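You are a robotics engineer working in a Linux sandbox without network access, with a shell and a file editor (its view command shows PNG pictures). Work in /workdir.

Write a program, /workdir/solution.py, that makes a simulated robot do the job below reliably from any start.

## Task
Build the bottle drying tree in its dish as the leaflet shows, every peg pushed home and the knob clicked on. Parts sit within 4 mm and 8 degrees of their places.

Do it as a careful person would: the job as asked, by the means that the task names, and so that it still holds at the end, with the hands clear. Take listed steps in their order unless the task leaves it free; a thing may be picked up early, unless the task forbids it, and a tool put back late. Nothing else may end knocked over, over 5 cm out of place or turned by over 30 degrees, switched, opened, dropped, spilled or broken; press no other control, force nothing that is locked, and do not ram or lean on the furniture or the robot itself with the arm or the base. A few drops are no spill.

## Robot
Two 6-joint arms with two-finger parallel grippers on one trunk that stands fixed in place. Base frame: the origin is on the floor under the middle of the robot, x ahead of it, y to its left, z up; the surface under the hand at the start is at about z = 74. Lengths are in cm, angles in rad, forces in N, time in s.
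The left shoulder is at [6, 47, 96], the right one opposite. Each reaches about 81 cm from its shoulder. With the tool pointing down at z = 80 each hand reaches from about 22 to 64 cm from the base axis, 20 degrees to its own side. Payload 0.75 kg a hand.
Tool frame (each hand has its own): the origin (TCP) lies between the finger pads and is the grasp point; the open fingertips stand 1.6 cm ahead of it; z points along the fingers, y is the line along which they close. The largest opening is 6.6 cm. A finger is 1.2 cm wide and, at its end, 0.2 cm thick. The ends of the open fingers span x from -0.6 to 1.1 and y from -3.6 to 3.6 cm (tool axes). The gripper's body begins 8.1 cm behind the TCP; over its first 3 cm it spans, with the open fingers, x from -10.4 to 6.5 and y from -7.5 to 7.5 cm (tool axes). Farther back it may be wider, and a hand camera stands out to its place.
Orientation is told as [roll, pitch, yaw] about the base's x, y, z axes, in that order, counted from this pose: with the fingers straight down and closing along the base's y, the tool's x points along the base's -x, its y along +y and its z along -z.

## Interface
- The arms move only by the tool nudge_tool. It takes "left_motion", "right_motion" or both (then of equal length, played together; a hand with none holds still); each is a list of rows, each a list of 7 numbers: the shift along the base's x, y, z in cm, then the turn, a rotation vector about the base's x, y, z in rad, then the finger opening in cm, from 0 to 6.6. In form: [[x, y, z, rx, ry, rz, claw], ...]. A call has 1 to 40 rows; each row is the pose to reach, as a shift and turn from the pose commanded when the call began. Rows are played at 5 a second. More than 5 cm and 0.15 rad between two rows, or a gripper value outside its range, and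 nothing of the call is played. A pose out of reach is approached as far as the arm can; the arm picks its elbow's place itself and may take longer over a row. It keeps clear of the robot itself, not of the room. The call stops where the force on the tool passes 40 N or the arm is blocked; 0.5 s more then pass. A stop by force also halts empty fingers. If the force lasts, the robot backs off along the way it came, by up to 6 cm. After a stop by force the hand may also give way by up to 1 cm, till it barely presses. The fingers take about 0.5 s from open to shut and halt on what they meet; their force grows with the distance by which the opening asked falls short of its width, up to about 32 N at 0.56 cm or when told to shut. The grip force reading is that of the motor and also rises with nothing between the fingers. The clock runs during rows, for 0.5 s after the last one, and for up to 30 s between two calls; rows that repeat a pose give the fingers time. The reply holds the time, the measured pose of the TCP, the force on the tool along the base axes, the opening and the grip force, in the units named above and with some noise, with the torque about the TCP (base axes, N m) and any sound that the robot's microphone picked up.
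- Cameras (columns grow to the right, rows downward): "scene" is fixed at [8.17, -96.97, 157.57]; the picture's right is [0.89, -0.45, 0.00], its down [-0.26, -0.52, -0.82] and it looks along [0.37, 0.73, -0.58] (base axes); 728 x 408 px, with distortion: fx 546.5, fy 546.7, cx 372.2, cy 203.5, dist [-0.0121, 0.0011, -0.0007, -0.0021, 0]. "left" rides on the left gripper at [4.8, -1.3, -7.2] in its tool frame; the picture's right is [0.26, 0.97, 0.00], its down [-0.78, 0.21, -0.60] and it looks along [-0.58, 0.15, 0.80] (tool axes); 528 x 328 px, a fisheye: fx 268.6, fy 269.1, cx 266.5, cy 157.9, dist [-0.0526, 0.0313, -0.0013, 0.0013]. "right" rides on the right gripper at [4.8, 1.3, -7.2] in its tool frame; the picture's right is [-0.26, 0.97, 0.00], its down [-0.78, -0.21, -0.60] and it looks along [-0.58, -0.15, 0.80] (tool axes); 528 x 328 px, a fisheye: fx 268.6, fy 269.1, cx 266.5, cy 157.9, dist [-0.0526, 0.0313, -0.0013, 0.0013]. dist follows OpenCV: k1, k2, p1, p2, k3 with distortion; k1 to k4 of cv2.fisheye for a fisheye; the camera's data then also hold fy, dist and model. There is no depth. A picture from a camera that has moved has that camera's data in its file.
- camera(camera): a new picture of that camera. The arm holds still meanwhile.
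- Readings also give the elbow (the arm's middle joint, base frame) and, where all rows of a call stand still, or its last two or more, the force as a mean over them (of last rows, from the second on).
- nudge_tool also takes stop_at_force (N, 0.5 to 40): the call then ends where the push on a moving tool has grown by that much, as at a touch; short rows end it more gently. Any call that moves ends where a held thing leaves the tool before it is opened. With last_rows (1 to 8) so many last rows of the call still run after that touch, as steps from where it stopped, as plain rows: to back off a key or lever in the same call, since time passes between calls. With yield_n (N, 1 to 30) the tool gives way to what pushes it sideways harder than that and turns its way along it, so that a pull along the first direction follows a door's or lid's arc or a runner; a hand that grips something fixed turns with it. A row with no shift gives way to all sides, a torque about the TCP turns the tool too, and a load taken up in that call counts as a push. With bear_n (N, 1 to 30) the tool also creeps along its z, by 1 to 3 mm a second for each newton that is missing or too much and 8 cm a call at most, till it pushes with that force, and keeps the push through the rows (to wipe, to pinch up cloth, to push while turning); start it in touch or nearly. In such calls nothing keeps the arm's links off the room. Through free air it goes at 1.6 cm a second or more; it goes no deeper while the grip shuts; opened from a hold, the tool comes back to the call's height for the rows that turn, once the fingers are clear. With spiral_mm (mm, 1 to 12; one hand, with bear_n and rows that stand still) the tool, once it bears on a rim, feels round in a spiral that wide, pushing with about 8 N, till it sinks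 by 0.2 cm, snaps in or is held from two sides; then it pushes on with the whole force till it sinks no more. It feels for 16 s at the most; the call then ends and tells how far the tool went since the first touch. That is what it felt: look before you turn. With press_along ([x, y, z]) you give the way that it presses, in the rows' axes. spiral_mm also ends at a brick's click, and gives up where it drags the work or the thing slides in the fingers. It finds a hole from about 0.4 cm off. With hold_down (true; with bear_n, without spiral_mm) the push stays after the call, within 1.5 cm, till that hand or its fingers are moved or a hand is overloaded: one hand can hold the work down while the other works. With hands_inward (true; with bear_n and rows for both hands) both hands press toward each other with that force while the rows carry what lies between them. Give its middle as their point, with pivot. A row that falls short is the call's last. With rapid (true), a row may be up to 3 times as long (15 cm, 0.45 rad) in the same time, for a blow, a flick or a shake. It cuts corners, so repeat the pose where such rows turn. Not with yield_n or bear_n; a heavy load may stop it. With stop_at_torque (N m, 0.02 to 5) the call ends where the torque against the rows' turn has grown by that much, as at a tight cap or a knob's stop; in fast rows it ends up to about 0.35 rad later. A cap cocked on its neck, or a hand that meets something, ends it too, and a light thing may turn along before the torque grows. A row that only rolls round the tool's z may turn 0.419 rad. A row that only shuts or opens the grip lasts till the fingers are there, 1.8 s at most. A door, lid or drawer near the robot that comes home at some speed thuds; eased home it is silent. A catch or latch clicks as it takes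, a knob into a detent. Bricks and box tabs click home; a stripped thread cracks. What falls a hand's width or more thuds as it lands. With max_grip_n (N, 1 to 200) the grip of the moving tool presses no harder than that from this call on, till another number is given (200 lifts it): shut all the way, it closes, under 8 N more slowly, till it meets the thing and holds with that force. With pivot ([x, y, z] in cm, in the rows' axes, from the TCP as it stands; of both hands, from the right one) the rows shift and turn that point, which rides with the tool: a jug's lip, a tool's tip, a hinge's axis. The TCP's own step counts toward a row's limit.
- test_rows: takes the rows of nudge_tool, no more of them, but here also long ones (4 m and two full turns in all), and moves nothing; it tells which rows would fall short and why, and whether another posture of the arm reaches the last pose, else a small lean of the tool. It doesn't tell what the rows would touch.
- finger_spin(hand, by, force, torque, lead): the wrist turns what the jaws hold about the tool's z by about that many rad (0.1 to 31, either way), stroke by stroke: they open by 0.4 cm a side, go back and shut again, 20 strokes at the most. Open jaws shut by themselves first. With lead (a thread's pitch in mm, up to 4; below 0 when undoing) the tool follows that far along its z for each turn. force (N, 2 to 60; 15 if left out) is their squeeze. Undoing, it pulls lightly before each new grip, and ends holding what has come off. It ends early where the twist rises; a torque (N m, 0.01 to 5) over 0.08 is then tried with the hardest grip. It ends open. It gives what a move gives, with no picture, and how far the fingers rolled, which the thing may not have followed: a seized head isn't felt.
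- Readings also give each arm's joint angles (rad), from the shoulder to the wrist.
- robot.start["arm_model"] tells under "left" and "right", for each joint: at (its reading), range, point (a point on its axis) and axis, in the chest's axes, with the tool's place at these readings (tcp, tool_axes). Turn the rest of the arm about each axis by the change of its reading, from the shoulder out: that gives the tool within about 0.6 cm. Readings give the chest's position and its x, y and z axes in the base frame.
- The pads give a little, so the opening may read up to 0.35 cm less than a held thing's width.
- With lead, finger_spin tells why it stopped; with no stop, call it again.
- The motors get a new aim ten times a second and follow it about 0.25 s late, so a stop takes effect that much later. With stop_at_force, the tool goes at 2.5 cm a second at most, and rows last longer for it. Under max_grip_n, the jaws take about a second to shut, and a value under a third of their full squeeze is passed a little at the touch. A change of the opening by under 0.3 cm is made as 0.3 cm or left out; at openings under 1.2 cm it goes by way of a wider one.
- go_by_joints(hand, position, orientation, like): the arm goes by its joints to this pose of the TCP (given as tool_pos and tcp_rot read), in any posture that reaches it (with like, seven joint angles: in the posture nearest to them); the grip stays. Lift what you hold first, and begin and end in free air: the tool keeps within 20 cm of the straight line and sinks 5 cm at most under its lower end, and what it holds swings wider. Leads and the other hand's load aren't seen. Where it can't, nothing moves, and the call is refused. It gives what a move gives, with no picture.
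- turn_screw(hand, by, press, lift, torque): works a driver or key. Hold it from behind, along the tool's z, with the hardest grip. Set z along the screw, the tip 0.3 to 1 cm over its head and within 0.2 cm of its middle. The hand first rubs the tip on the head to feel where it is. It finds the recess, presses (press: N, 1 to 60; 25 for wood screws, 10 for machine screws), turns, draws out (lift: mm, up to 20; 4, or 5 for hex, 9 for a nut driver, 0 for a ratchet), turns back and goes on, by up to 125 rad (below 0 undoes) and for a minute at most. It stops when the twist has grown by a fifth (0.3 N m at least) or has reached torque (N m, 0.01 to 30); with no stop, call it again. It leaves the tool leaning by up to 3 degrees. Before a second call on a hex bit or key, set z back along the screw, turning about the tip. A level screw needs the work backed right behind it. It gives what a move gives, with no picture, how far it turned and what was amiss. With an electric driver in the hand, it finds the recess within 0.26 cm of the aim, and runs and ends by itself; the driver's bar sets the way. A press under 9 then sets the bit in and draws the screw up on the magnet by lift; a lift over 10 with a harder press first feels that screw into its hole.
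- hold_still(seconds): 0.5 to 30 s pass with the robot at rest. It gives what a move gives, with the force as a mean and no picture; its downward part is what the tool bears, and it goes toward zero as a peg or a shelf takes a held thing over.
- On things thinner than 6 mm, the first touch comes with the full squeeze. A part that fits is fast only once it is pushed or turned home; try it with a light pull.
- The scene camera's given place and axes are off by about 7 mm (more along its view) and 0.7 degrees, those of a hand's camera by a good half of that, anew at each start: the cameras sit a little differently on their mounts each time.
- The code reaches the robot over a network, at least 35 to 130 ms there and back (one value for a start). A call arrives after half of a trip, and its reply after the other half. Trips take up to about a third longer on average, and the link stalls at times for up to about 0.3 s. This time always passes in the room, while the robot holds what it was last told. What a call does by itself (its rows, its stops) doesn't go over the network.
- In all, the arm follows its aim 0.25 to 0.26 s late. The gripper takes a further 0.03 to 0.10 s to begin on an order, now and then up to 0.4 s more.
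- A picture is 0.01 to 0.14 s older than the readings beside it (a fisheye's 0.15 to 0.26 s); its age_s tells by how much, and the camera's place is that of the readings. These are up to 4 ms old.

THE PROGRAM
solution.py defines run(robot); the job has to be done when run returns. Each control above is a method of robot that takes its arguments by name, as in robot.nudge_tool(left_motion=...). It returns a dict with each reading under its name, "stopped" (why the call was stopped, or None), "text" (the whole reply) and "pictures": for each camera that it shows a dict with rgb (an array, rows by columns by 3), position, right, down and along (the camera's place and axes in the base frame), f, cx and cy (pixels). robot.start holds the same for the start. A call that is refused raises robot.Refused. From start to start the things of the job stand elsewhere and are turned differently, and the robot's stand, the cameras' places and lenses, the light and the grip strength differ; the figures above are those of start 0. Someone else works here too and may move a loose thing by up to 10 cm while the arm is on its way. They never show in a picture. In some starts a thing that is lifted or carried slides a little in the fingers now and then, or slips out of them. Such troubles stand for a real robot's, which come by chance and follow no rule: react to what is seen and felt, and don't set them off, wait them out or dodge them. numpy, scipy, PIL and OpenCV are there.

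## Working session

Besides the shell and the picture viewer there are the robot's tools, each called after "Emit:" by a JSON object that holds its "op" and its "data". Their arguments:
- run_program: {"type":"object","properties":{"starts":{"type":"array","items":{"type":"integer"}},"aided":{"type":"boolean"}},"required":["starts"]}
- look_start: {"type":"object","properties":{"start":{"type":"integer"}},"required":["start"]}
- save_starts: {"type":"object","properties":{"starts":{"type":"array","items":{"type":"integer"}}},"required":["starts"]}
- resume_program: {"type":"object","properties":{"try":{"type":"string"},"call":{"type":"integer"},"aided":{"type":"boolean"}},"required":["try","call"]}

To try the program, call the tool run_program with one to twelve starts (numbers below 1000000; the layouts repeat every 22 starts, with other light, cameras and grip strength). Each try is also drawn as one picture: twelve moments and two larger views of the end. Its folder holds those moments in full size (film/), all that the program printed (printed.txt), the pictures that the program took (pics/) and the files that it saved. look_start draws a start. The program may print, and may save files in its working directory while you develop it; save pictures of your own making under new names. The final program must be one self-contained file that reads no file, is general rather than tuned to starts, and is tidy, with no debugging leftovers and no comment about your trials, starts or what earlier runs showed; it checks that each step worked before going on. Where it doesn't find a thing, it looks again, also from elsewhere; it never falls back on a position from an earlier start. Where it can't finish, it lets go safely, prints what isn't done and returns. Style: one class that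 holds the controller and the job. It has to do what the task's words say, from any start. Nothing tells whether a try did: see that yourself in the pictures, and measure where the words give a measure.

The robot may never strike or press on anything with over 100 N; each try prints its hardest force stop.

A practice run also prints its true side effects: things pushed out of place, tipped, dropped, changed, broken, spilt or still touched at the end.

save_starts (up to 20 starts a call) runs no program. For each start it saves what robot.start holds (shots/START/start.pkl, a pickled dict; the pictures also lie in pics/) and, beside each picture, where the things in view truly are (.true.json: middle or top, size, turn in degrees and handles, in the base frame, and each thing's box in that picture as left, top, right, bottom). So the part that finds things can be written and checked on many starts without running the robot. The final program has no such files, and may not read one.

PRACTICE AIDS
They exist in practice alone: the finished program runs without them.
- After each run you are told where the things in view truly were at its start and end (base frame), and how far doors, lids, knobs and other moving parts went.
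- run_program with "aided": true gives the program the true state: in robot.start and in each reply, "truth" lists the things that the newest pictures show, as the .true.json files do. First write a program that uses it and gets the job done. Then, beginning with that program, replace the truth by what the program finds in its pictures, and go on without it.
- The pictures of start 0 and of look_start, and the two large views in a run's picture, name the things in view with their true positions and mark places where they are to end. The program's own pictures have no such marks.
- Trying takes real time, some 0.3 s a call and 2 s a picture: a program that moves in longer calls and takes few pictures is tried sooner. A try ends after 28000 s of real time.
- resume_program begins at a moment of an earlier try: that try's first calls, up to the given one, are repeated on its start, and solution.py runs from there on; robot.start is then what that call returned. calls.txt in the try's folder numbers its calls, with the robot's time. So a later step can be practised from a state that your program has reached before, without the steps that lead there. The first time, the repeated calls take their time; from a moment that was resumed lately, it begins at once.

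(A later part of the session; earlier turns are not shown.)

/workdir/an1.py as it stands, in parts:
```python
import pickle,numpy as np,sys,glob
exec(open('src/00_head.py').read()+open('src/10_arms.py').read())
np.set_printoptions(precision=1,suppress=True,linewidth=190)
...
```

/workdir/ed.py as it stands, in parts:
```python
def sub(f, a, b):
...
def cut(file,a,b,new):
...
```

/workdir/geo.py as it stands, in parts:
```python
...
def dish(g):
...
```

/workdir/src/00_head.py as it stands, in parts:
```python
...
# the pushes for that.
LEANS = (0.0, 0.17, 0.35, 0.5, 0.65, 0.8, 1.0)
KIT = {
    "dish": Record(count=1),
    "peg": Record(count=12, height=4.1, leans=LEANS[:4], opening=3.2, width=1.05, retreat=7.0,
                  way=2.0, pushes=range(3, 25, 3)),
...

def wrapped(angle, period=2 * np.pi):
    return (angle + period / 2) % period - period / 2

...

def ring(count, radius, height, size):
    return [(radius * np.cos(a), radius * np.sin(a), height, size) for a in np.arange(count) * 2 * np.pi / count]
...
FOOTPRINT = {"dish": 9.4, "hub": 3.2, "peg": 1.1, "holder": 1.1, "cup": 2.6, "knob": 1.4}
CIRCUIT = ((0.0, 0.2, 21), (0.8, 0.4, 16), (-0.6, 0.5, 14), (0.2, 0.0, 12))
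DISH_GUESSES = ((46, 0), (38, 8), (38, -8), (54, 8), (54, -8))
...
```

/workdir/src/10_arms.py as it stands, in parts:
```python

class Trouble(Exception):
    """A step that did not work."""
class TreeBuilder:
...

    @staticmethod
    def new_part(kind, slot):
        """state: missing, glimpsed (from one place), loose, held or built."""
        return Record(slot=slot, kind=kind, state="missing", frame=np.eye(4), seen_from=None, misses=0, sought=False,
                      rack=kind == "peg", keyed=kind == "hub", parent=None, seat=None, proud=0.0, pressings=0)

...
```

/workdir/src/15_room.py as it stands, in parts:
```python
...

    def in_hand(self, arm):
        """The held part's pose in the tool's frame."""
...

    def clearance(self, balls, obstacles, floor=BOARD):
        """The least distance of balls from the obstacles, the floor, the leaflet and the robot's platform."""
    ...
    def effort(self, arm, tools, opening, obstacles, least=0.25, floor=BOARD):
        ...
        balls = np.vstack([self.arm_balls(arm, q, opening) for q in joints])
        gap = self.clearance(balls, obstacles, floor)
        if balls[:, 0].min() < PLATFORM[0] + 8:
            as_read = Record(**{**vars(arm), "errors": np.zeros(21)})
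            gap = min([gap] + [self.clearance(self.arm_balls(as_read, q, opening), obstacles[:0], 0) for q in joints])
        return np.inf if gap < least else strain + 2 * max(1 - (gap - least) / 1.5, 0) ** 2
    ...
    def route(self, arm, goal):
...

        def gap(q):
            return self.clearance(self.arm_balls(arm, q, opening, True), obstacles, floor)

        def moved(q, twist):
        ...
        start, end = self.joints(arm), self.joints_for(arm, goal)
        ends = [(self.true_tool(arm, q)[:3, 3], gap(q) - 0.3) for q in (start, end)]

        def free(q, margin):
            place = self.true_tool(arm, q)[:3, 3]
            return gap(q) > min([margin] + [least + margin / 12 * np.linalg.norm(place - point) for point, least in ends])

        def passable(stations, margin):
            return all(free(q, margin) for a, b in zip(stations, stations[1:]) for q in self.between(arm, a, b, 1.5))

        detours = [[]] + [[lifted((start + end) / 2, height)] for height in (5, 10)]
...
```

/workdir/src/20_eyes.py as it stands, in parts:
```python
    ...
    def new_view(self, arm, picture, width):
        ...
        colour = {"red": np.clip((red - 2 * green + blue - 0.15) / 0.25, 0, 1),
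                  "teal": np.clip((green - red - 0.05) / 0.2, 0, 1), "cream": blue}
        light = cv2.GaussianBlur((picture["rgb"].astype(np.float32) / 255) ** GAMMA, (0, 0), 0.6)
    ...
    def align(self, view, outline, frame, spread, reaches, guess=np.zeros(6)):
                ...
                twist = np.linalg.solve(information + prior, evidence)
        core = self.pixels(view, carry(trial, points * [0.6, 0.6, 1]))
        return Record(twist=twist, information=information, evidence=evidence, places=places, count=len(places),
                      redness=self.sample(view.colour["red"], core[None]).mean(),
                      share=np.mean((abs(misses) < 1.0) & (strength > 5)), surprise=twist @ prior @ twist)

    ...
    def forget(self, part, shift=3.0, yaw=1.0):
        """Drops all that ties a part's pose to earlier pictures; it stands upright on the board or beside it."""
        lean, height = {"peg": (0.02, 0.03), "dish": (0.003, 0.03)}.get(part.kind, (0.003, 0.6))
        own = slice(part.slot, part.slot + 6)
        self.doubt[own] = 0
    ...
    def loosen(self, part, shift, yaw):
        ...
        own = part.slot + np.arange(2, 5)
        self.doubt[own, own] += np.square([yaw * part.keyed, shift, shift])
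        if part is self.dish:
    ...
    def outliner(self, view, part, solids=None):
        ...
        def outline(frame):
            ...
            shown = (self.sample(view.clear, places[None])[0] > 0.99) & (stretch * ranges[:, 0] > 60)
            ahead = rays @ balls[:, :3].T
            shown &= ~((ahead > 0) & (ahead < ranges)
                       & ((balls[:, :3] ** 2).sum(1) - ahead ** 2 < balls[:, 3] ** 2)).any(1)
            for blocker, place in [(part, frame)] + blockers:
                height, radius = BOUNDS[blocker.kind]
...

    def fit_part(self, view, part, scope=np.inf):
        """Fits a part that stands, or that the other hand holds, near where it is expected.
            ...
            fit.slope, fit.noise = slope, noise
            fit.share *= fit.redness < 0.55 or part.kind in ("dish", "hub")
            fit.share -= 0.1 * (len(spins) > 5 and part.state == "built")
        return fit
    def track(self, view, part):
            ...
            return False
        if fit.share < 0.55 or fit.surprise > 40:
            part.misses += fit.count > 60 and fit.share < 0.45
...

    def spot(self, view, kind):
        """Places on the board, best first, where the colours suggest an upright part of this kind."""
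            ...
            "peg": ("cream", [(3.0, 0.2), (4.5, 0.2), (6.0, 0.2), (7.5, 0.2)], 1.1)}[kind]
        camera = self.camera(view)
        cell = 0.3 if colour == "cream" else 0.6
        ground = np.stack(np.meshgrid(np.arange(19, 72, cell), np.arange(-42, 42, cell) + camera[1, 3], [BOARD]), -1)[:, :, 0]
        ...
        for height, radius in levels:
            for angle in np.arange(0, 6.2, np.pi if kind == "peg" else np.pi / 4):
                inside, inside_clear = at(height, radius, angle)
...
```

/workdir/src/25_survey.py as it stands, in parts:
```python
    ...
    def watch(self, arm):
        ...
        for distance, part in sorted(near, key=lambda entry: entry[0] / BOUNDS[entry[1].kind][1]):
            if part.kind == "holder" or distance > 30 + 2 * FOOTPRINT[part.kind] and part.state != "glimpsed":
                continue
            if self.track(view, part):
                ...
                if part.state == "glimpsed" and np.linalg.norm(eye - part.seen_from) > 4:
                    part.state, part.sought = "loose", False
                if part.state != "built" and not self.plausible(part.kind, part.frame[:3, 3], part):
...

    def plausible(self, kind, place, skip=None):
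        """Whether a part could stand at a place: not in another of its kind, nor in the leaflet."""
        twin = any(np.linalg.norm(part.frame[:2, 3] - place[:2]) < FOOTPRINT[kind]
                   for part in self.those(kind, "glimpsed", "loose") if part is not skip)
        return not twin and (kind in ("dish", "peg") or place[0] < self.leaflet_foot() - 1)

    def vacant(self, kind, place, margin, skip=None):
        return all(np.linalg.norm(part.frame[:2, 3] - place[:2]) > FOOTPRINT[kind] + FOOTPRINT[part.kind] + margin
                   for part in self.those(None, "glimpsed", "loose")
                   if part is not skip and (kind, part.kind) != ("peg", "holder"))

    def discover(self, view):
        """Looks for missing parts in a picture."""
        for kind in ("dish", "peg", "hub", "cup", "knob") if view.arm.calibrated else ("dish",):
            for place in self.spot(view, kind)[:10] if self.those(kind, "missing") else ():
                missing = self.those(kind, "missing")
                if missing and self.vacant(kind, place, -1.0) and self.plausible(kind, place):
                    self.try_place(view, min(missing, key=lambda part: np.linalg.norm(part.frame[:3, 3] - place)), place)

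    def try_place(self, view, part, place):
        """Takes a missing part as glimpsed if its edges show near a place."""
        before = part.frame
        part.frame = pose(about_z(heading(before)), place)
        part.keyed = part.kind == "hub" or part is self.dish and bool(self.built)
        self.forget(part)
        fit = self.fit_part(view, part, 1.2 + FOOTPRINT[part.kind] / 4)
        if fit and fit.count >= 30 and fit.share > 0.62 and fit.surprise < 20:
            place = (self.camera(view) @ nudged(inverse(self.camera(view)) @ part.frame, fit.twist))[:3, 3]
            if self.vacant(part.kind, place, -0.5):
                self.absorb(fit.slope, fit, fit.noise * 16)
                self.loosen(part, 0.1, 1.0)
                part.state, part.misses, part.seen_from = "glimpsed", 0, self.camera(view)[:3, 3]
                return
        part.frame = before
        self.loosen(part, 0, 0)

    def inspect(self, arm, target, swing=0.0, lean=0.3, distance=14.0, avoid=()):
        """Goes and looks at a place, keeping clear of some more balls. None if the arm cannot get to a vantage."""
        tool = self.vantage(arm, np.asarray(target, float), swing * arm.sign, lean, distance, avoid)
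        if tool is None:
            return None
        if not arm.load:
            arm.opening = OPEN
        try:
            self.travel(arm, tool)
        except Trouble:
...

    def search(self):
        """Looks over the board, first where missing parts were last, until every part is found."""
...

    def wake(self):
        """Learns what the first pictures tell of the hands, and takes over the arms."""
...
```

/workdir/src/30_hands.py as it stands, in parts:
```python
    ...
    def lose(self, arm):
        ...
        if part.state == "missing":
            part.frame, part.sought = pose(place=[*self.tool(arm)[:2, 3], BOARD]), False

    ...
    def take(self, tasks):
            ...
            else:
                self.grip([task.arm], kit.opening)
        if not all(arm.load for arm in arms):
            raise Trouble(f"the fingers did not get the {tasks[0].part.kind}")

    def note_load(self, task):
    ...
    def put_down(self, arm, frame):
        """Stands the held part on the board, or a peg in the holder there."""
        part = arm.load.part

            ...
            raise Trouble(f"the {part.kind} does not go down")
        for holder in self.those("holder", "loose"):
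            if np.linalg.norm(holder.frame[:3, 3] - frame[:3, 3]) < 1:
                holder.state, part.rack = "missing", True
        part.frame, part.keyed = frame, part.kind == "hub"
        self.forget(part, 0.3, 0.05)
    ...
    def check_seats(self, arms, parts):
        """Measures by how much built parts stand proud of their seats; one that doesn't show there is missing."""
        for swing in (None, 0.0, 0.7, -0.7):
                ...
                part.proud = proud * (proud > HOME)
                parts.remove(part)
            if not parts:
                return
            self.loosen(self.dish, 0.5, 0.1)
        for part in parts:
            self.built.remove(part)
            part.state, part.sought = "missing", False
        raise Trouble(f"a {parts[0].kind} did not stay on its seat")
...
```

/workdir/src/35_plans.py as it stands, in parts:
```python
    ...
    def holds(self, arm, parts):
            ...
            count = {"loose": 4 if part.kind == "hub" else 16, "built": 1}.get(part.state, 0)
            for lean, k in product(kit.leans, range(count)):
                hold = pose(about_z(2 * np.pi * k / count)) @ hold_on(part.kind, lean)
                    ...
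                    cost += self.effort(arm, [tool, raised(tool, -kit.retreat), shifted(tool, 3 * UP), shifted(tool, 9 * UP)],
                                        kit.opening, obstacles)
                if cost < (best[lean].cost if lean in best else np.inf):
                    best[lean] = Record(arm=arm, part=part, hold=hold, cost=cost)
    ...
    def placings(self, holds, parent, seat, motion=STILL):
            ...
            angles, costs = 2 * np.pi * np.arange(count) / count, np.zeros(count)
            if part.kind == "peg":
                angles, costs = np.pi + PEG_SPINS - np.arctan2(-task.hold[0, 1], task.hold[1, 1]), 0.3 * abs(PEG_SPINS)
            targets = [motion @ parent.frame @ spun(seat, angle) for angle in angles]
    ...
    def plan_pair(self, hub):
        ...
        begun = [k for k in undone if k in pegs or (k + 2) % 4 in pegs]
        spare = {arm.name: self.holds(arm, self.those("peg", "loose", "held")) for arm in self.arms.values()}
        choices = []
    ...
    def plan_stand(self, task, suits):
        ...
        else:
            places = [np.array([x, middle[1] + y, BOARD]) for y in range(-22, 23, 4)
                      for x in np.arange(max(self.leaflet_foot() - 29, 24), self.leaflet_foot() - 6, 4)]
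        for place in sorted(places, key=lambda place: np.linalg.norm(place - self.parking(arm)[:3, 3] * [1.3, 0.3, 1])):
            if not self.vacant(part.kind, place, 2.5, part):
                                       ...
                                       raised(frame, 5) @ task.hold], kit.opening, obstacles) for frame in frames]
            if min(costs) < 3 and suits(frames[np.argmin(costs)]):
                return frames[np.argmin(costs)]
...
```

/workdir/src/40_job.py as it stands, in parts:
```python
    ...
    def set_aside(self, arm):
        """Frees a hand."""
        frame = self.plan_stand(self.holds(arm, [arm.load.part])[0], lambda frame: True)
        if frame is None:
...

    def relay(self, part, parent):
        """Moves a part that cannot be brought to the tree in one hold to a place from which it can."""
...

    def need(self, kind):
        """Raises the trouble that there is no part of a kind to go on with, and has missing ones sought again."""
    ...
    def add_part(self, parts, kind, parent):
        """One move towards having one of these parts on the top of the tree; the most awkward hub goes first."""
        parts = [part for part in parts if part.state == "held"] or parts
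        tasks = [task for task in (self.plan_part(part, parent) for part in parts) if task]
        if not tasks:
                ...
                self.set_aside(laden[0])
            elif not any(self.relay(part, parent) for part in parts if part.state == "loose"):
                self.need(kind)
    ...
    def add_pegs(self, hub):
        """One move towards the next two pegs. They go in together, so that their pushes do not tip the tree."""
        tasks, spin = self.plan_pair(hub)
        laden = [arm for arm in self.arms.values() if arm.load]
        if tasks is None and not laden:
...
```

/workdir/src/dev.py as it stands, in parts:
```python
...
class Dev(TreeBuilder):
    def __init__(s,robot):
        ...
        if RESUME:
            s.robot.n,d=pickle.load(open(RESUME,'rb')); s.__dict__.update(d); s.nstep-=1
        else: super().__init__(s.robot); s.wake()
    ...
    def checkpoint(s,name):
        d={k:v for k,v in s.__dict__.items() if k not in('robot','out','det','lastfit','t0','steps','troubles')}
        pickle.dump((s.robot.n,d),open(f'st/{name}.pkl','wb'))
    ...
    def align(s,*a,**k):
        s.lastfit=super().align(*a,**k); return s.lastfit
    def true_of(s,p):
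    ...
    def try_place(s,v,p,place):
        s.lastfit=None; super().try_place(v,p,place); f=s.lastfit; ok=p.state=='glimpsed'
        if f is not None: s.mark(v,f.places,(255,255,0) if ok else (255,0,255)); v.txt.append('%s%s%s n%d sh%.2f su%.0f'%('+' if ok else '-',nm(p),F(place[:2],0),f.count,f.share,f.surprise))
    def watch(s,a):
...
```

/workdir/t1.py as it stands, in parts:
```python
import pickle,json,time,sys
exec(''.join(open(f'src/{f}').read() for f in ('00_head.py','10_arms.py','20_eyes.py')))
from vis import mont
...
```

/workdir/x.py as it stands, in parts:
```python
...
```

View /workdir/v/a.png

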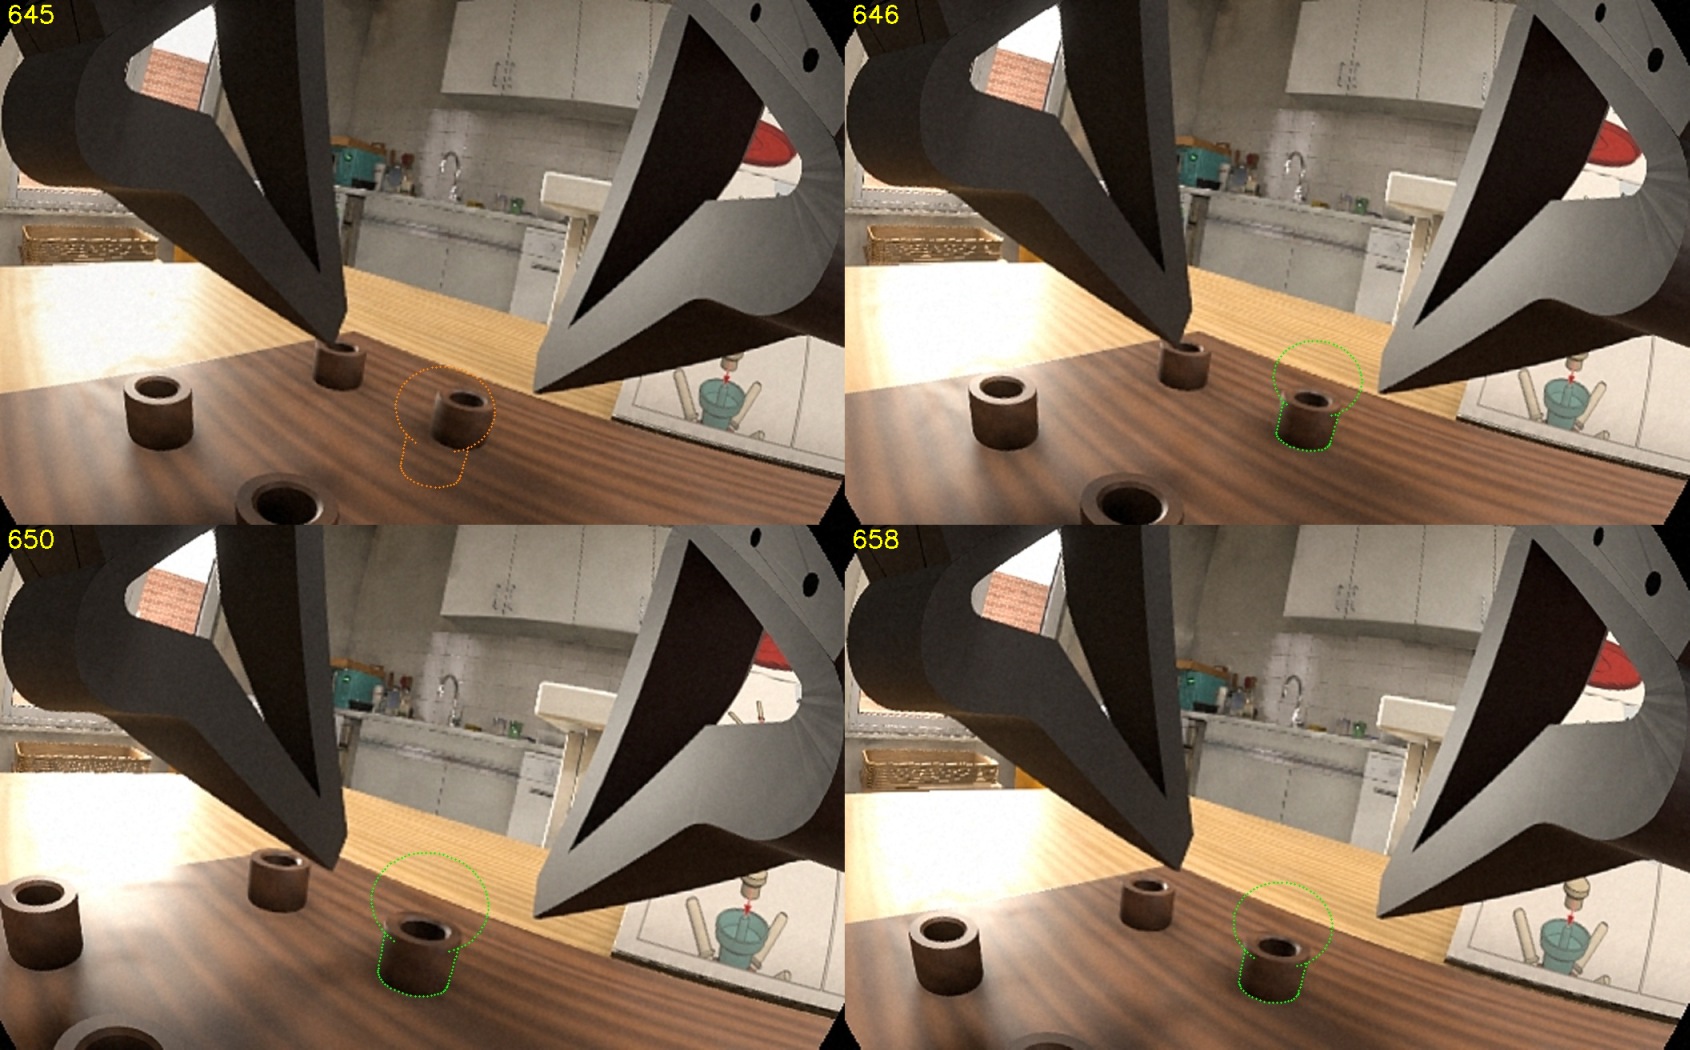

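```bash
cd /workdir && sed -i 's/-e\[2\]/-int(e[2])/' ph3.py && rm v/a.png && python3 ph3.py
```

```text
peg 998 789
knob 381 35
cup 87 83
```

View /workdir/v/a.png

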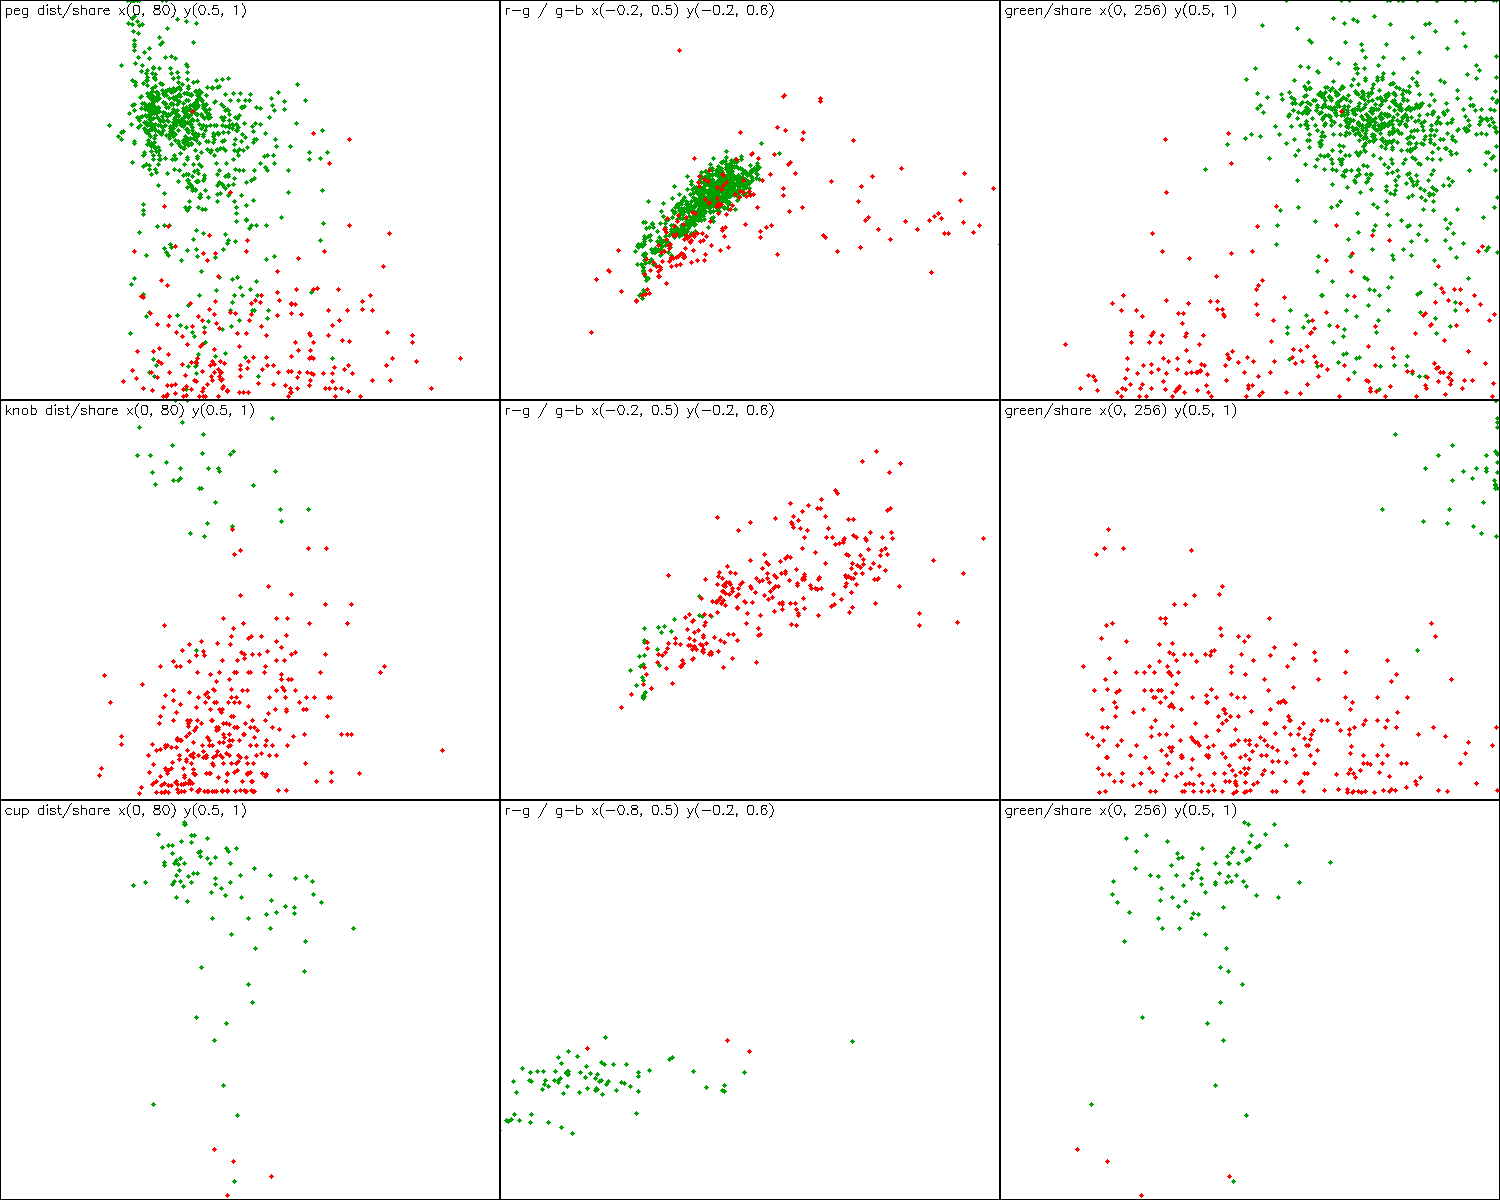

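```bash
cd /workdir && cat >> ph3.py <<'E'
for kind in('peg','knob'):
    r=[x for x in R if x['kind']==kind and x['known']]
    T=np.array([x['d']<1.5+x['dist']*.03 for x in r]); sh=np.array([x['share'] for x in r]); D=np.array([x['dist'] for x in r])
    g=np.array([np.median(x['rgb'][:,1]) for x in r]); med=np.array([x['med'][1] for x in r])
    print(kind,'med pct',np.percentile(med,[0,10,50,90,100]),'ratio true',np.percentile((g/med)[T&(sh>.74)],[0,1,10,50]),'g',np.percentile(g[T&(sh>.74)],[0,1,10,50]))
    for thr in(70,90,110):
        fr=np.array([np.mean((x['rgb'][:,1]>thr)&(np.log((x['rgb'][:,0]+12)/(x['rgb'][:,1]+12))<.24)) for x in r])
        print(thr,'true',np.percentile(fr[T&(sh>.74)],[0,1,5,50]).round(2),'false>.7',[(round(a,2),round(b,2),int(c)) for a,b,c in zip(fr[~T&(sh>.7)].tolist(),sh[~T&(sh>.7)].tolist(),D[~T&(sh>.7)]) if a>.5])
    for run in sorted({x['run'] for x in r}):
        m=np.array([x['run']==run for x in r])&T&(sh>.74)
        if m.any(): print(run[4:],int(np.median(g[m])),end=', ')
    print()
E
python3 ph3.py
```

```text
peg 998 789
knob 381 35
cup 87 83
peg med pct [ 86.56761169 106.41389465 138.44490814 171.12686157 200.10644531] ratio true [0.5609675  0.91265633 1.09116756 1.35995948] g [105.24435425 132.07773499 159.14404602 192.79438782]
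70 true [0.77 1.   1.   1.  ] false>.7 [(0.55, 0.72, 26), (1.0, 0.72, 55), (0.82, 0.71, 62), (1.0, 0.76, 36), (1.0, 0.8, 52), (1.0, 0.83, 50), (1.0, 0.83, 55), (0.54, 0.86, 30), (1.0, 0.71, 33), (1.0, 0.74, 26)]
90 true [0.77 1.   1.   1.  ] false>.7 [(0.55, 0.72, 26), (1.0, 0.72, 55), (1.0, 0.8, 52), (1.0, 0.83, 50), (0.54, 0.86, 30), (1.0, 0.71, 33), (1.0, 0.74, 26)]
110 true [0.45 0.8  0.98 1.  ] false>.7 [(0.55, 0.72, 26), (1.0, 0.72, 55), (0.95, 0.8, 52), (1.0, 0.83, 50), (0.54, 0.86, 30), (1.0, 0.71, 33), (0.92, 0.74, 26)]
start11 193, start15 172, start19 200, start9 227, start0 194, start1 170, start10 212, start3 183, start4 199, start6 183, start7 204, start8 177, 
knob med pct [ 92.99539185 103.50506592 133.91873169 168.14526367 225.31954956] ratio true [1.23998868 1.2766833  1.37671704 1.70300508] g [195.68807983 197.88968277 219.73012695 249.20098877]
70 true [1. 1. 1. 1.] false>.7 [(0.56, 0.74, 52), (1.0, 0.7, 36), (1.0, 0.71, 45), (0.57, 0.81, 38), (0.96, 0.72, 38), (0.59, 0.73, 44), (0.62, 0.71, 37), (1.0, 0.73, 35), (1.0, 0.7, 41)]
90 true [1. 1. 1. 1.] false>.7 [(0.52, 0.74, 52), (1.0, 0.7, 36), (0.93, 0.71, 45), (0.57, 0.81, 38), (0.96, 0.72, 38), (0.59, 0.73, 44), (0.57, 0.71, 37), (1.0, 0.7, 41)]
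110 true [1. 1. 1. 1.] false>.7 [(0.74, 0.7, 36), (0.67, 0.71, 45), (0.96, 0.72, 38), (0.56, 0.73, 44), (0.52, 0.71, 37), (1.0, 0.7, 41)]
start11 249, start9 254, start1 217, start3 253, start7 230, start8 253, 
```

```bash
cd /workdir && python3 - <<'E'
import pickle,numpy as np
for run,ns in(('029_start8',(347,348,375,403)),('029_start6',(372,399,427,566,594))):
    L=pickle.load(open(f'runs/{run}/log.pkl','rb'))
    for n,c,k,o in L:
        if n in ns:
            T=o['truth']; k=lambda n:[t for t in T if t['name'].split()[-1]==n]
            d=np.array(k('dish')[0]['centre']); H=k('hub'); out=[]
            for p in [p for p in k('peg') if np.hypot(*(p['centre']-d)[:2])<7]:
                h=min(H,key=lambda h:np.linalg.norm(np.add(h['centre'],[0,0,1.5])-p['centre'])); v=np.subtract(p['centre'],h['centre'])
                out.append('%.0f:%.2f'%(p['centre'][2],(np.hypot(*v[:2])-4.65)*.66+(v[2]-1.5)*.75))
            print(run,n,out)
E
rm v/a.png; python3 - <<'E'
import cv2,numpy as np
ims=[cv2.imread(f'/workdir/runs/{r}/ov/{n:04d}.jpg')[250:,250:800] for r,n in (('029_start8',348),('029_start8',403),('029_start6',372),('029_start6',566),('029_start6',594),('029_start8',347))]
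cv2.imwrite('/workdir/v/a.png',np.vstack([np.hstack(ims[:3]),np.hstack(ims[3:])]))
E
```

```text
029_start8 347 ['83:-0.02', '88:-0.02', '83:-0.06', '88:-0.01', '83:0.03', '83:-0.01']
029_start8 348 ['83:-0.02', '88:-0.02', '83:-0.06', '88:-0.01', '83:0.03', '83:-0.01']
029_start8 375 ['83:-0.02', '88:0.05', '83:-0.06', '88:-0.07', '83:0.03', '83:-0.01']
029_start8 403 ['83:0.03', '88:-0.01', '83:-0.02', '88:-0.02', '83:-0.01', '83:-0.06']
029_start6 372 ['88:-0.01', '83:0.05', '83:-0.01', '83:-0.01', '88:0.00', '83:-0.05']
029_start6 399 ['88:0.00', '83:-0.01', '83:-0.05', '83:0.01', '88:-0.01', '83:0.05']
029_start6 427 ['88:-0.01', '83:-0.01', '83:-0.01', '83:-0.01', '88:-0.01', '83:-0.01']
029_start6 566 ['88:-0.03', '93:0.01', '88:-0.03', '83:0.01', '83:0.01', '93:0.01', '83:0.01', '88:-0.03', '83:0.01', '88:0.04']
029_start6 594 ['88:-0.03', '93:-0.03', '88:0.04', '83:0.01', '83:0.01', '93:0.06', '83:0.01', '88:-0.03', '83:0.01', '88:0.04']
```

View /workdir/v/a.png

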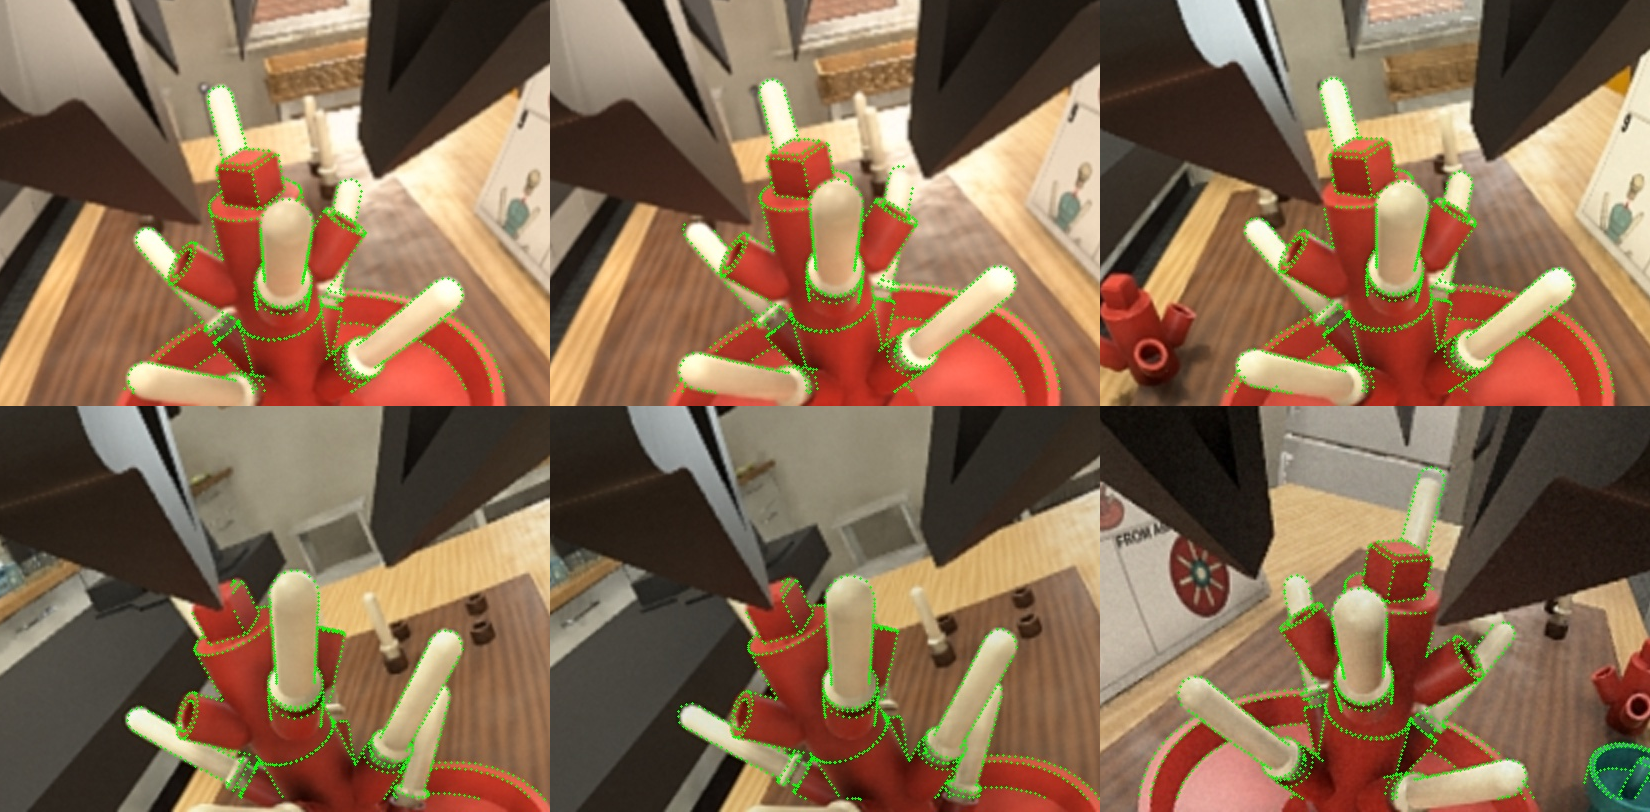

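```bash
cd /workdir && cp -r src old/src_029 && cat ed.py && cat > p1.py <<'E'
from ed import sub,cut
# ---- room
cut('15_room.py','    def clearance(self','    @staticmethod\n    def strain','''    def headroom(self, balls, floor=BOARD):
        """The least distance of balls from the floor, the leaflet and the robot's platform."""
        x, _, z, radius = balls.T
        leaflet = (self.leaflet_foot() - x) * np.cos(LEAFLET_SLANT) + (z - BOARD) * np.sin(LEAFLET_SLANT)
        beyond = balls[:, [0, 2]] - PLATFORM
        platform = np.linalg.norm(np.maximum(beyond, 0), axis=1) + np.minimum(beyond.max(1), 0)
        return (np.min([z - floor, leaflet, platform], 0) - radius).min()

''')
sub('15_room.py','gap = self.clearance(balls, obstacles, floor)','gap = min(gap_between(balls, obstacles), self.headroom(balls, floor))')
sub('15_room.py','self.clearance(self.arm_balls(as_read, q, opening), obstacles[:0], 0)','self.headroom(self.arm_balls(as_read, q, opening), 0)')
sub('15_room.py','''        def gap(q):
            return self.clearance(self.arm_balls(arm, q, opening, True), obstacles, floor)
''','''        def gaps(q):
            balls = self.arm_balls(arm, q, opening, True)
            return np.array([gap_between(balls, obstacles), self.headroom(balls), (balls[:, 2] - balls[:, 3]).min() - floor])
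''')
sub('15_room.py','gap(q) - 0.3) for q','gaps(q) - 0.3) for q')
cut('15_room.py','        def free(q, margin):','        def passable','''        def free(q, margin):
            """Each gap has to reach the margin, but may narrow towards an end that is cramped itself."""
            place, widening = self.true_tool(arm, q)[:3, 3], margin / np.array([12, 12, 3])
            needs = [least + widening * np.linalg.norm(place - point) for point, least in ends]
            return all(gaps(q) > np.minimum(np.minimum(*needs), margin))

''')
# ---- head
sub('00_head.py','def ring(count','''def shadowed(points, balls):
    """Which points lie in or behind one of the balls, seen from the origin."""
    ranges = np.linalg.norm(points, axis=1)[:, None]
    ahead = points @ balls[:, :3].T / ranges
    return ((ahead > 0) & (ahead < ranges) & ((balls[:, :3] ** 2).sum(1) - ahead ** 2 < balls[:, 3] ** 2)).any(1)


def ring(count''')
sub('00_head.py','def wrapped(angle','''def tilt_of(frame):
    return np.arccos(np.clip(frame[2, 2], -1, 1))


def wrapped(angle''')
sub('00_head.py','''CIRCUIT = (''','''COLOUR = {"dish": "red", "hub": "red", "peg": "cream", "cup": "teal", "knob": "cream"}
CONVINCING = 0.72
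# How a standing part and a fallen one stand out: rings (height, radius) within it, and the gap to a ring around it.
STANDING = {"dish": ([(1.0, 7.5), (1.0, 4.0)], 3.5), "hub": ([(1.0, 1.2), (3.0, 1.2), (5.0, 1.2)], 3.5),
            "cup": ([(3.6, 2.2), (2.5, 1.0)], 1.6), "knob": ([(2.3, 0.9)], 1.3),
            "peg": ([(3.0, 0.2), (4.5, 0.2), (6.0, 0.2), (7.5, 0.2)], 1.1)}
FALLEN = {"hub": ([(2.5, 1.2)], 3.8), "cup": ([(2.3, 1.2)], 2.8), "knob": ([(1.3, 0.8)], 1.8), "peg": ([(0.7, 0.2)], 1.1)}
# The tilts in which a part comes to rest, be it on its side or across the board's edge.
TILTS = {"hub": (1.15, 2.1), "cup": (0.37, 1.1, 1.4), "knob": (1.35,), "peg": (0.0, 1.62)}
CIRCUIT = (''')
sub('00_head.py','''class Trouble(''','''def rests(kind):
    """The poses in which a part may have come to rest with its middle over the origin."""
    frames, (middle, radius) = [], BOUNDS[kind]
    for tilt in TILTS[kind]:
        rotation = about_y(tilt) @ about_z(QUARTER / 2 * (kind == "hub"))
        lowest = (BALLS[kind][:, :3] @ rotation[2] - BALLS[kind][:, 3]).min()
        frame = pose(rotation, [-middle * np.sin(tilt), 0, -lowest])
        yaws = np.linspace(0, 2 * np.pi, int(11 * radius * np.sin(tilt)) + 1, endpoint=False)
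        frames += [pose(about_z(yaw)) @ frame for yaw in yaws]
    return frames


class Trouble(''')
sub('00_head.py','''LEANS = (0.0, 0.17, 0.35, 0.5, 0.65, 0.8, 1.0)
''','''LEANS = (0.0, 0.17, 0.35, 0.5, 0.65, 0.8, 1.0)
FALLEN_LEANS = (0.65, 0.8, 1.0, 1.15, 1.3, 1.45)
LYING = 0.7
''')
sub('10_arms.py','''        """state: missing, glimpsed (from one place), loose, held or built."""
        return Record(slot=slot, kind=kind, state="missing", frame=np.eye(4), seen_from=None, misses=0, sought=False,
                      rack=kind == "peg", keyed=kind == "hub", parent=None, seat=None, proud=0.0, pressings=0)''','''        """state: missing, glimpsed (from one place), loose, held or built. astray: it may have fallen over."""
        return Record(slot=slot, kind=kind, state="missing", frame=np.eye(4), seen_from=None, misses=0, sought=False,
                      astray=False, rack=kind == "peg", keyed=kind == "hub", parent=None, seat=None, proud=0.0,
                      pressings=0)''')
# ---- eyes
sub('20_eyes.py','''                  "teal": np.clip((green - red - 0.05) / 0.2, 0, 1), "cream": blue}''','''                  "teal": np.clip((green - red - 0.05) / 0.2, 0, 1), "pale": blue,
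                  "cream": np.clip((green - red + 0.3) / 0.1, 0, 1) * np.clip((image[..., 1] - 55) / 35, 0, 1)}''')
cut('20_eyes.py','        core = self.pixels(view, carry(trial, points * [0.6','                      share=np.mean','''        return Record(twist=twist, information=information, evidence=evidence, points=points, count=len(points),
''')
sub('20_eyes.py','''it stands upright on the board or beside it."""
        lean, height = {"peg": (0.02, 0.03), "dish": (0.003, 0.03)}.get(part.kind, (0.003, 0.6))
''','''it rests on the board or beside it."""
        lean, height = {"peg": (0.02, 0.03), "dish": (0.003, 0.03)}.get(part.kind, (0.003, 0.6))
        if tilt_of(part.frame) > 0.1:
            lean, height = 0.12, 0.6
''')
sub('20_eyes.py','np.square([yaw * part.keyed, shift, shift])','np.square([yaw if part.keyed else 0.2 * yaw * (tilt_of(part.frame) > 0.1), shift, shift])')
cut('20_eyes.py','            ahead = rays @ balls','            for blocker, place in','            shown &= ~shadowed(seen, balls)\n')
sub('20_eyes.py','''            fit.share *= fit.redness < 0.55 or part.kind in ("dish", "hub")
''','''            fit.share *= COLOUR[part.kind] == "red" or self.tint(view, part, nudged(frame, fit.twist), fit.points) > 0.6
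''')
sub('20_eyes.py','''    def fit_part(self''','''    def tint(self, view, part, frame, points):
        """How much of a part's colour shows inside those of its edges that are above its foot."""
        core = points[points[:, 2] > 1.6] * [0.5, 0.5, 0.9]
        return self.sample(view.colour[COLOUR[part.kind]], self.pixels(view, carry(frame, core))[None]).mean() if len(core) else 1

    def fit_part(self''')
sub('20_eyes.py','if fit.share < 0.55 or fit.surprise > 40:','if fit.share < (CONVINCING if part.state == "glimpsed" else 0.55) or fit.surprise > 40:')
cut('20_eyes.py','    def spot(self','        camera = self.camera(view)\n        cell','''    def likeliest_rest(self, view, part, place):
        """The pose near a place in which a fallen part's edges fit the picture best."""
        camera, outline = self.camera(view), self.outliner(view, part)
        for scope in (4.5, 1.5):
            frames = [shifted(rest, place) for rest in rests(part.kind)]
            fits = [self.sweep(view, outline, inverse(camera) @ frame, 9 * np.eye(6), np.zeros((1, 6)), scope)
                    for frame in frames]
            frame, (twist, _) = max(zip(frames, fits), key=lambda entry: entry[1][1])
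            shift, ray = camera[:3, :3] @ twist[3:], frame[:3, 3] - camera[:3, 3]
            shift -= (ray + shift) * shift[2] / (ray + shift)[2]
            place = place + shift
        return shifted(frame, shift)

    def spot(self, view, kind, looks):
        """Places on the board, best first, where the colours suggest a part of this kind."""
        levels, gap = looks[kind]
        colour = COLOUR[kind].replace("cream", "pale")
''')
sub('20_eyes.py','cell = 0.3 if colour == "cream" else 0.6','cell = 0.3 if colour == "pale" else 0.6')
sub('20_eyes.py','np.pi if kind == "peg" else np.pi / 4','np.pi if len(levels) > 3 else np.pi / 4')
# ---- survey
sub('25_survey.py','''            if part.kind == "holder" or distance > 30 + 2 * FOOTPRINT[part.kind] and part.state != "glimpsed":
''','''            if part.kind == "holder" or distance > 30 + 2 * FOOTPRINT[part.kind]:
''')
sub('25_survey.py','part.state, part.sought = "loose", False','part.state, part.sought, part.astray = "loose", False, False')
cut('25_survey.py','    def plausible','    def vacant','''    def plausible(self, kind, place, skip=None):
        """Whether a part could be at a place: near the dish, not in another of its kind, nor in the leaflet."""
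        twin = any(np.linalg.norm(part.frame[:2, 3] - place[:2]) < FOOTPRINT[kind]
                   for part in self.those(kind, "glimpsed", "loose") if part is not skip)
        ahead, aside, _ = place - self.dish.frame[:3, 3]
        near = ahead < 22 and abs(aside) < 55
        return kind == "dish" or near and not twin and (kind == "peg" or place[0] < self.leaflet_foot() - 1)

''')
cut('25_survey.py','    def discover','    def inspect','''    def discover(self, view):
        """Looks for missing parts in a picture, and for those that are astray also lying down."""
        eye = self.camera(view)[:3, 3]
        for kind in COLOUR if view.arm.calibrated else ["dish"]:
            for place in self.spot(view, kind, STANDING)[:10] if self.those(kind, "missing") else ():
                missing = self.those(kind, "missing")
                if missing and self.vacant(kind, place, -1.0) and self.plausible(kind, place):
                    part = min(missing, key=lambda part: np.linalg.norm(part.frame[:3, 3] - place))
                    self.try_place(view, part, pose(about_z(heading(part.frame)), place))
            for part in [part for part in self.those(kind, "missing") if part.astray and kind in FALLEN][:1]:
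                places = self.spot(view, kind, FALLEN)
                hidden = shadowed(places + UP - eye, self.obstacles() - [*eye, -0.3])
                part.rack = False
                for place in [place for place in places[~hidden]
                              if np.linalg.norm(place - eye) < 36 and place[0] < self.leaflet_foot()][:3]:
                    if part.state == "missing" and self.plausible(kind, place):
                        self.try_place(view, part, self.likeliest_rest(view, part, place))

    def try_place(self, view, part, frame):
        """Takes a missing part as glimpsed if its edges show near a pose."""
        before, part.frame, camera = part.frame, frame, self.camera(view)
        part.keyed = part.kind == "hub" or part is self.dish and bool(self.built)
        self.forget(part)
        fit = self.fit_part(view, part, 1.2 + FOOTPRINT[part.kind] / 4)
        if fit and fit.count >= 30 and fit.share > CONVINCING and fit.surprise < 20:
            place = frame[:3, 3] + camera[:3, :3] @ fit.twist[3:]
            if tilt_of(frame) > LYING or self.vacant(part.kind, place, -0.5):
                self.absorb(fit.slope, fit, fit.noise * 16)
                self.loosen(part, 0.1, 1.0)
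                part.state, part.misses, part.seen_from = "glimpsed", 0, camera[:3, 3]
                return
        part.frame = before

''')
cut('25_survey.py','    def search(self)','    def wake','''    def confirm(self, part):
        """Has a closer look at a part that was glimpsed."""
        for swing in (0.0, 0.5, -0.4):
            target = carry(part.frame, 3 * UP)
            if part.state == "glimpsed":
                self.inspect(self.nearest_arm(target), target, swing)
        if part.state == "glimpsed":
            part.state = "missing"

    def search(self):
        """Looks over the board, first where missing parts were last; what is still missing then counts as astray."""
        spots = [np.array([x, y, BOARD + 3]) for x, y in BOARD_SPOTS]
        last = [part.frame[:3, 3] for part in self.unfound() if part.seen_from is not None]
        spots = sorted(spots, key=lambda spot: cdist([spot], last).min()) if last else spots
        spots = [place + 3 * UP for place in last[:2]] + spots
        for part in self.unfound():
            part.sought = True
        for k in range(3 * len(spots)):
            if self.those(None, "glimpsed"):
                self.confirm(self.those(None, "glimpsed")[0])
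            elif self.unfound() and spots:
                target = spots.pop(0)
                self.inspect(self.nearest_arm(target), target, (0, 0.5, -0.4)[k % 3], 0.3, 19)
        for part in self.unfound():
            part.sought, part.astray = part.astray, True

''')
# ---- hands
sub('30_hands.py','part.frame, part.sought = pose(place=[*self.tool(arm)[:2, 3], BOARD]), False','part.frame, part.sought, part.astray = pose(place=[*self.tool(arm)[:2, 3], BOARD]), False, True')
sub('30_hands.py','''            else:
                self.grip([task.arm], kit.opening)
''','''            else:
                self.grip([task.arm], kit.opening)
                task.part.state = "built" if task.part in self.built else "missing"
''')
cut('30_hands.py','        """Stands the held part on the board','        part = arm.load.part','        """Stands the held part on the board."""\n')
cut('30_hands.py','        for holder in self.those("holder", "loose"):\n            if np.linalg','        part.frame, part.keyed = frame','')
sub('30_hands.py','''        """Measures by how much built parts stand proud of their seats; one that doesn't show there is missing."""''','''        """Measures by how much built parts stand proud of their seats, if in doubt from the side.

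        One that doesn't show on its seat is missing.
        """''')
sub('30_hands.py','''                parts.remove(part)
            if not parts:''','''                if swing is not None or not part.proud:
                    parts.remove(part)
            if not parts:''')
sub('30_hands.py','''            self.loosen(self.dish, 0.5, 0.1)
        for part in parts:
            self.built.remove(part)
            part.state, part.sought = "missing", False''','''            self.loosen(self.dish, 0.5, 0.1)
        for part in parts:
            self.built.remove(part)
            part.state, part.sought, part.astray = "missing", False, True''')
# ---- plans
sub('35_plans.py','''            for lean, k in product(kit.leans, range(count)):''','''            lying = part.state == "loose" and tilt_of(part.frame) > LYING
            for lean, k in product(FALLEN_LEANS if lying else kit.leans, range(count)):''')
sub('35_plans.py','''                                        kit.opening, obstacles)
                if cost <''','''                                        kit.opening, obstacles, floor=min(BOARD, tool[2, 3] - 1.8))
                if cost <''')
sub('35_plans.py','''        spare = {arm.name: self.holds(arm, self.those("peg", "loose", "held")) for arm in self.arms.values()}''','''        ready = [peg for peg in self.those("peg", "loose", "held") if peg not in self.lying("peg")]
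        spare = {arm.name: self.holds(arm, ready) for arm in self.arms.values()}''')
cut('35_plans.py','        if part.kind == "peg":\n            places','        for place in sorted(places','''        places = [np.array([x, middle[1] + y, BOARD]) for y in range(-22, 23, 4)
                  for x in np.arange(max(self.leaflet_foot() - 29, 24), self.leaflet_foot() - 6, 4)]
''')
sub('15_room.py','    def in_hand(self','''    def lying(self, kind):
        return [part for part in self.those(kind, "loose") if tilt_of(part.frame) > LYING]

    def in_hand(self''')
# ---- job
cut('40_job.py','    def relay(self','    def need','''    def relay(self, part, suits):
        """Stands a part on a place that suits. False if there is no way to do that."""
        holds = [task for arm in self.arms.values() for task in self.holds(arm, [part])]
        for task in sorted(holds, key=lambda task: task.cost)[:6]:
            frame = self.plan_stand(task, suits)
            if frame is not None:
                self.take([task])
                self.withdraw()
                self.put_down(task.arm, frame)
                return True
        return False

''')
sub('40_job.py','''        parts = [part for part in parts if part.state == "held"] or parts
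''','''        def suits(part, frame):
            before, part.frame = part.frame, frame
            task, part.frame = self.plan_part(part, parent), before
            return task is not None

        parts = [part for part in parts if part.state == "held"] or parts
''')
sub('40_job.py','self.relay(part, parent) for part','self.relay(part, suits) for part')
sub('40_job.py','lambda frame: True','lambda *_: True')
sub('35_plans.py','suits(frames[np.argmin(costs)])','suits(part, frames[np.argmin(costs)])')
sub('40_job.py','''        tasks, spin = self.plan_pair(hub)
''','''        if any(self.relay(peg, lambda *_: True) for peg in self.lying("peg")):
            return
        tasks, spin = self.plan_pair(hub)
''')
# ---- dev
sub('dev.py',"s.lastfit=super().align(*a,**k); return s.lastfit","""f=s.lastfit=super().align(*a,**k)
        if f: f.places=s.pixels(a[0],carry(nudged(a[2],f.twist),f.points)); f.redness=0
        return f
    def tint(s,*a): s.lastfit.redness=t=super().tint(*a); return t""")
sub('dev.py',"F(place[:2],0),f.count,f.share,f.surprise))","F(place[:2,3],0)+('t%.1f'%tilt_of(place) if tilt_of(place) else ''),f.count,f.share,f.surprise))")
sub('dev.py',"d={k:v for k,v in s.__dict__.items() if","d={k:v for k,v in s.__dict__.items() if")
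sub('dev.py',"s.__dict__.update(d); s.nstep-=1","s.__dict__.update(d); s.nstep-=1; [vars(p).setdefault('astray',False) for p in s.parts]")
E
python3 p1.py && sed -i 's/s.__dict__.update(d)$/s.__dict__.update(d); [vars(p).setdefault("astray",False) for p in s.parts]/' rp.py && ./build.sh x.py && grep -n "clearance" src/*.py
```

```text
def sub(f, a, b):
    s=open('/workdir/src/'+f).read()
    assert s.count(a) == 1, (f, s.count(a), a)
    open('/workdir/src/'+f,'w').write(s.replace(a, b))
def cut(file,a,b,new):
    s=open('/workdir/src/'+file).read(); i=s.index(a); j=s.index(b,i) if b else len(s); open('/workdir/src/'+file,'w').write(s[:i]+new+s[j:])Traceback (most recent call last):
  File "/workdir/p1.py", line 52, in <module>
    sub('00_head.py','''class Trouble(''','''def rests(kind):
    ~~~^^^^^^^^^^^^^^^^^^^^^^^^^^^^^^^^^^^^^^^^^^^^^^^^^^^^^^
        """The poses in which a part may have come to rest with its middle over the origin."""
        ^^^^^^^^^^^^^^^^^^^^^^^^^^^^^^^^^^^^^^^^^^^^^^^^^^^^^^^^^^^^^^^^^^^^^^^^^^^^^^^^^^^^^^
    ...<9 lines>...
    
    
    class Trouble(''')
    ^^^^^^^^^^^^^^^^^^
  File "/workdir/ed.py", line 3, in sub
    assert s.count(a) == 1, (f, s.count(a), a)
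           ^^^^^^^^^^^^^^^
AssertionError: ('00_head.py', 0, 'class Trouble(')
```

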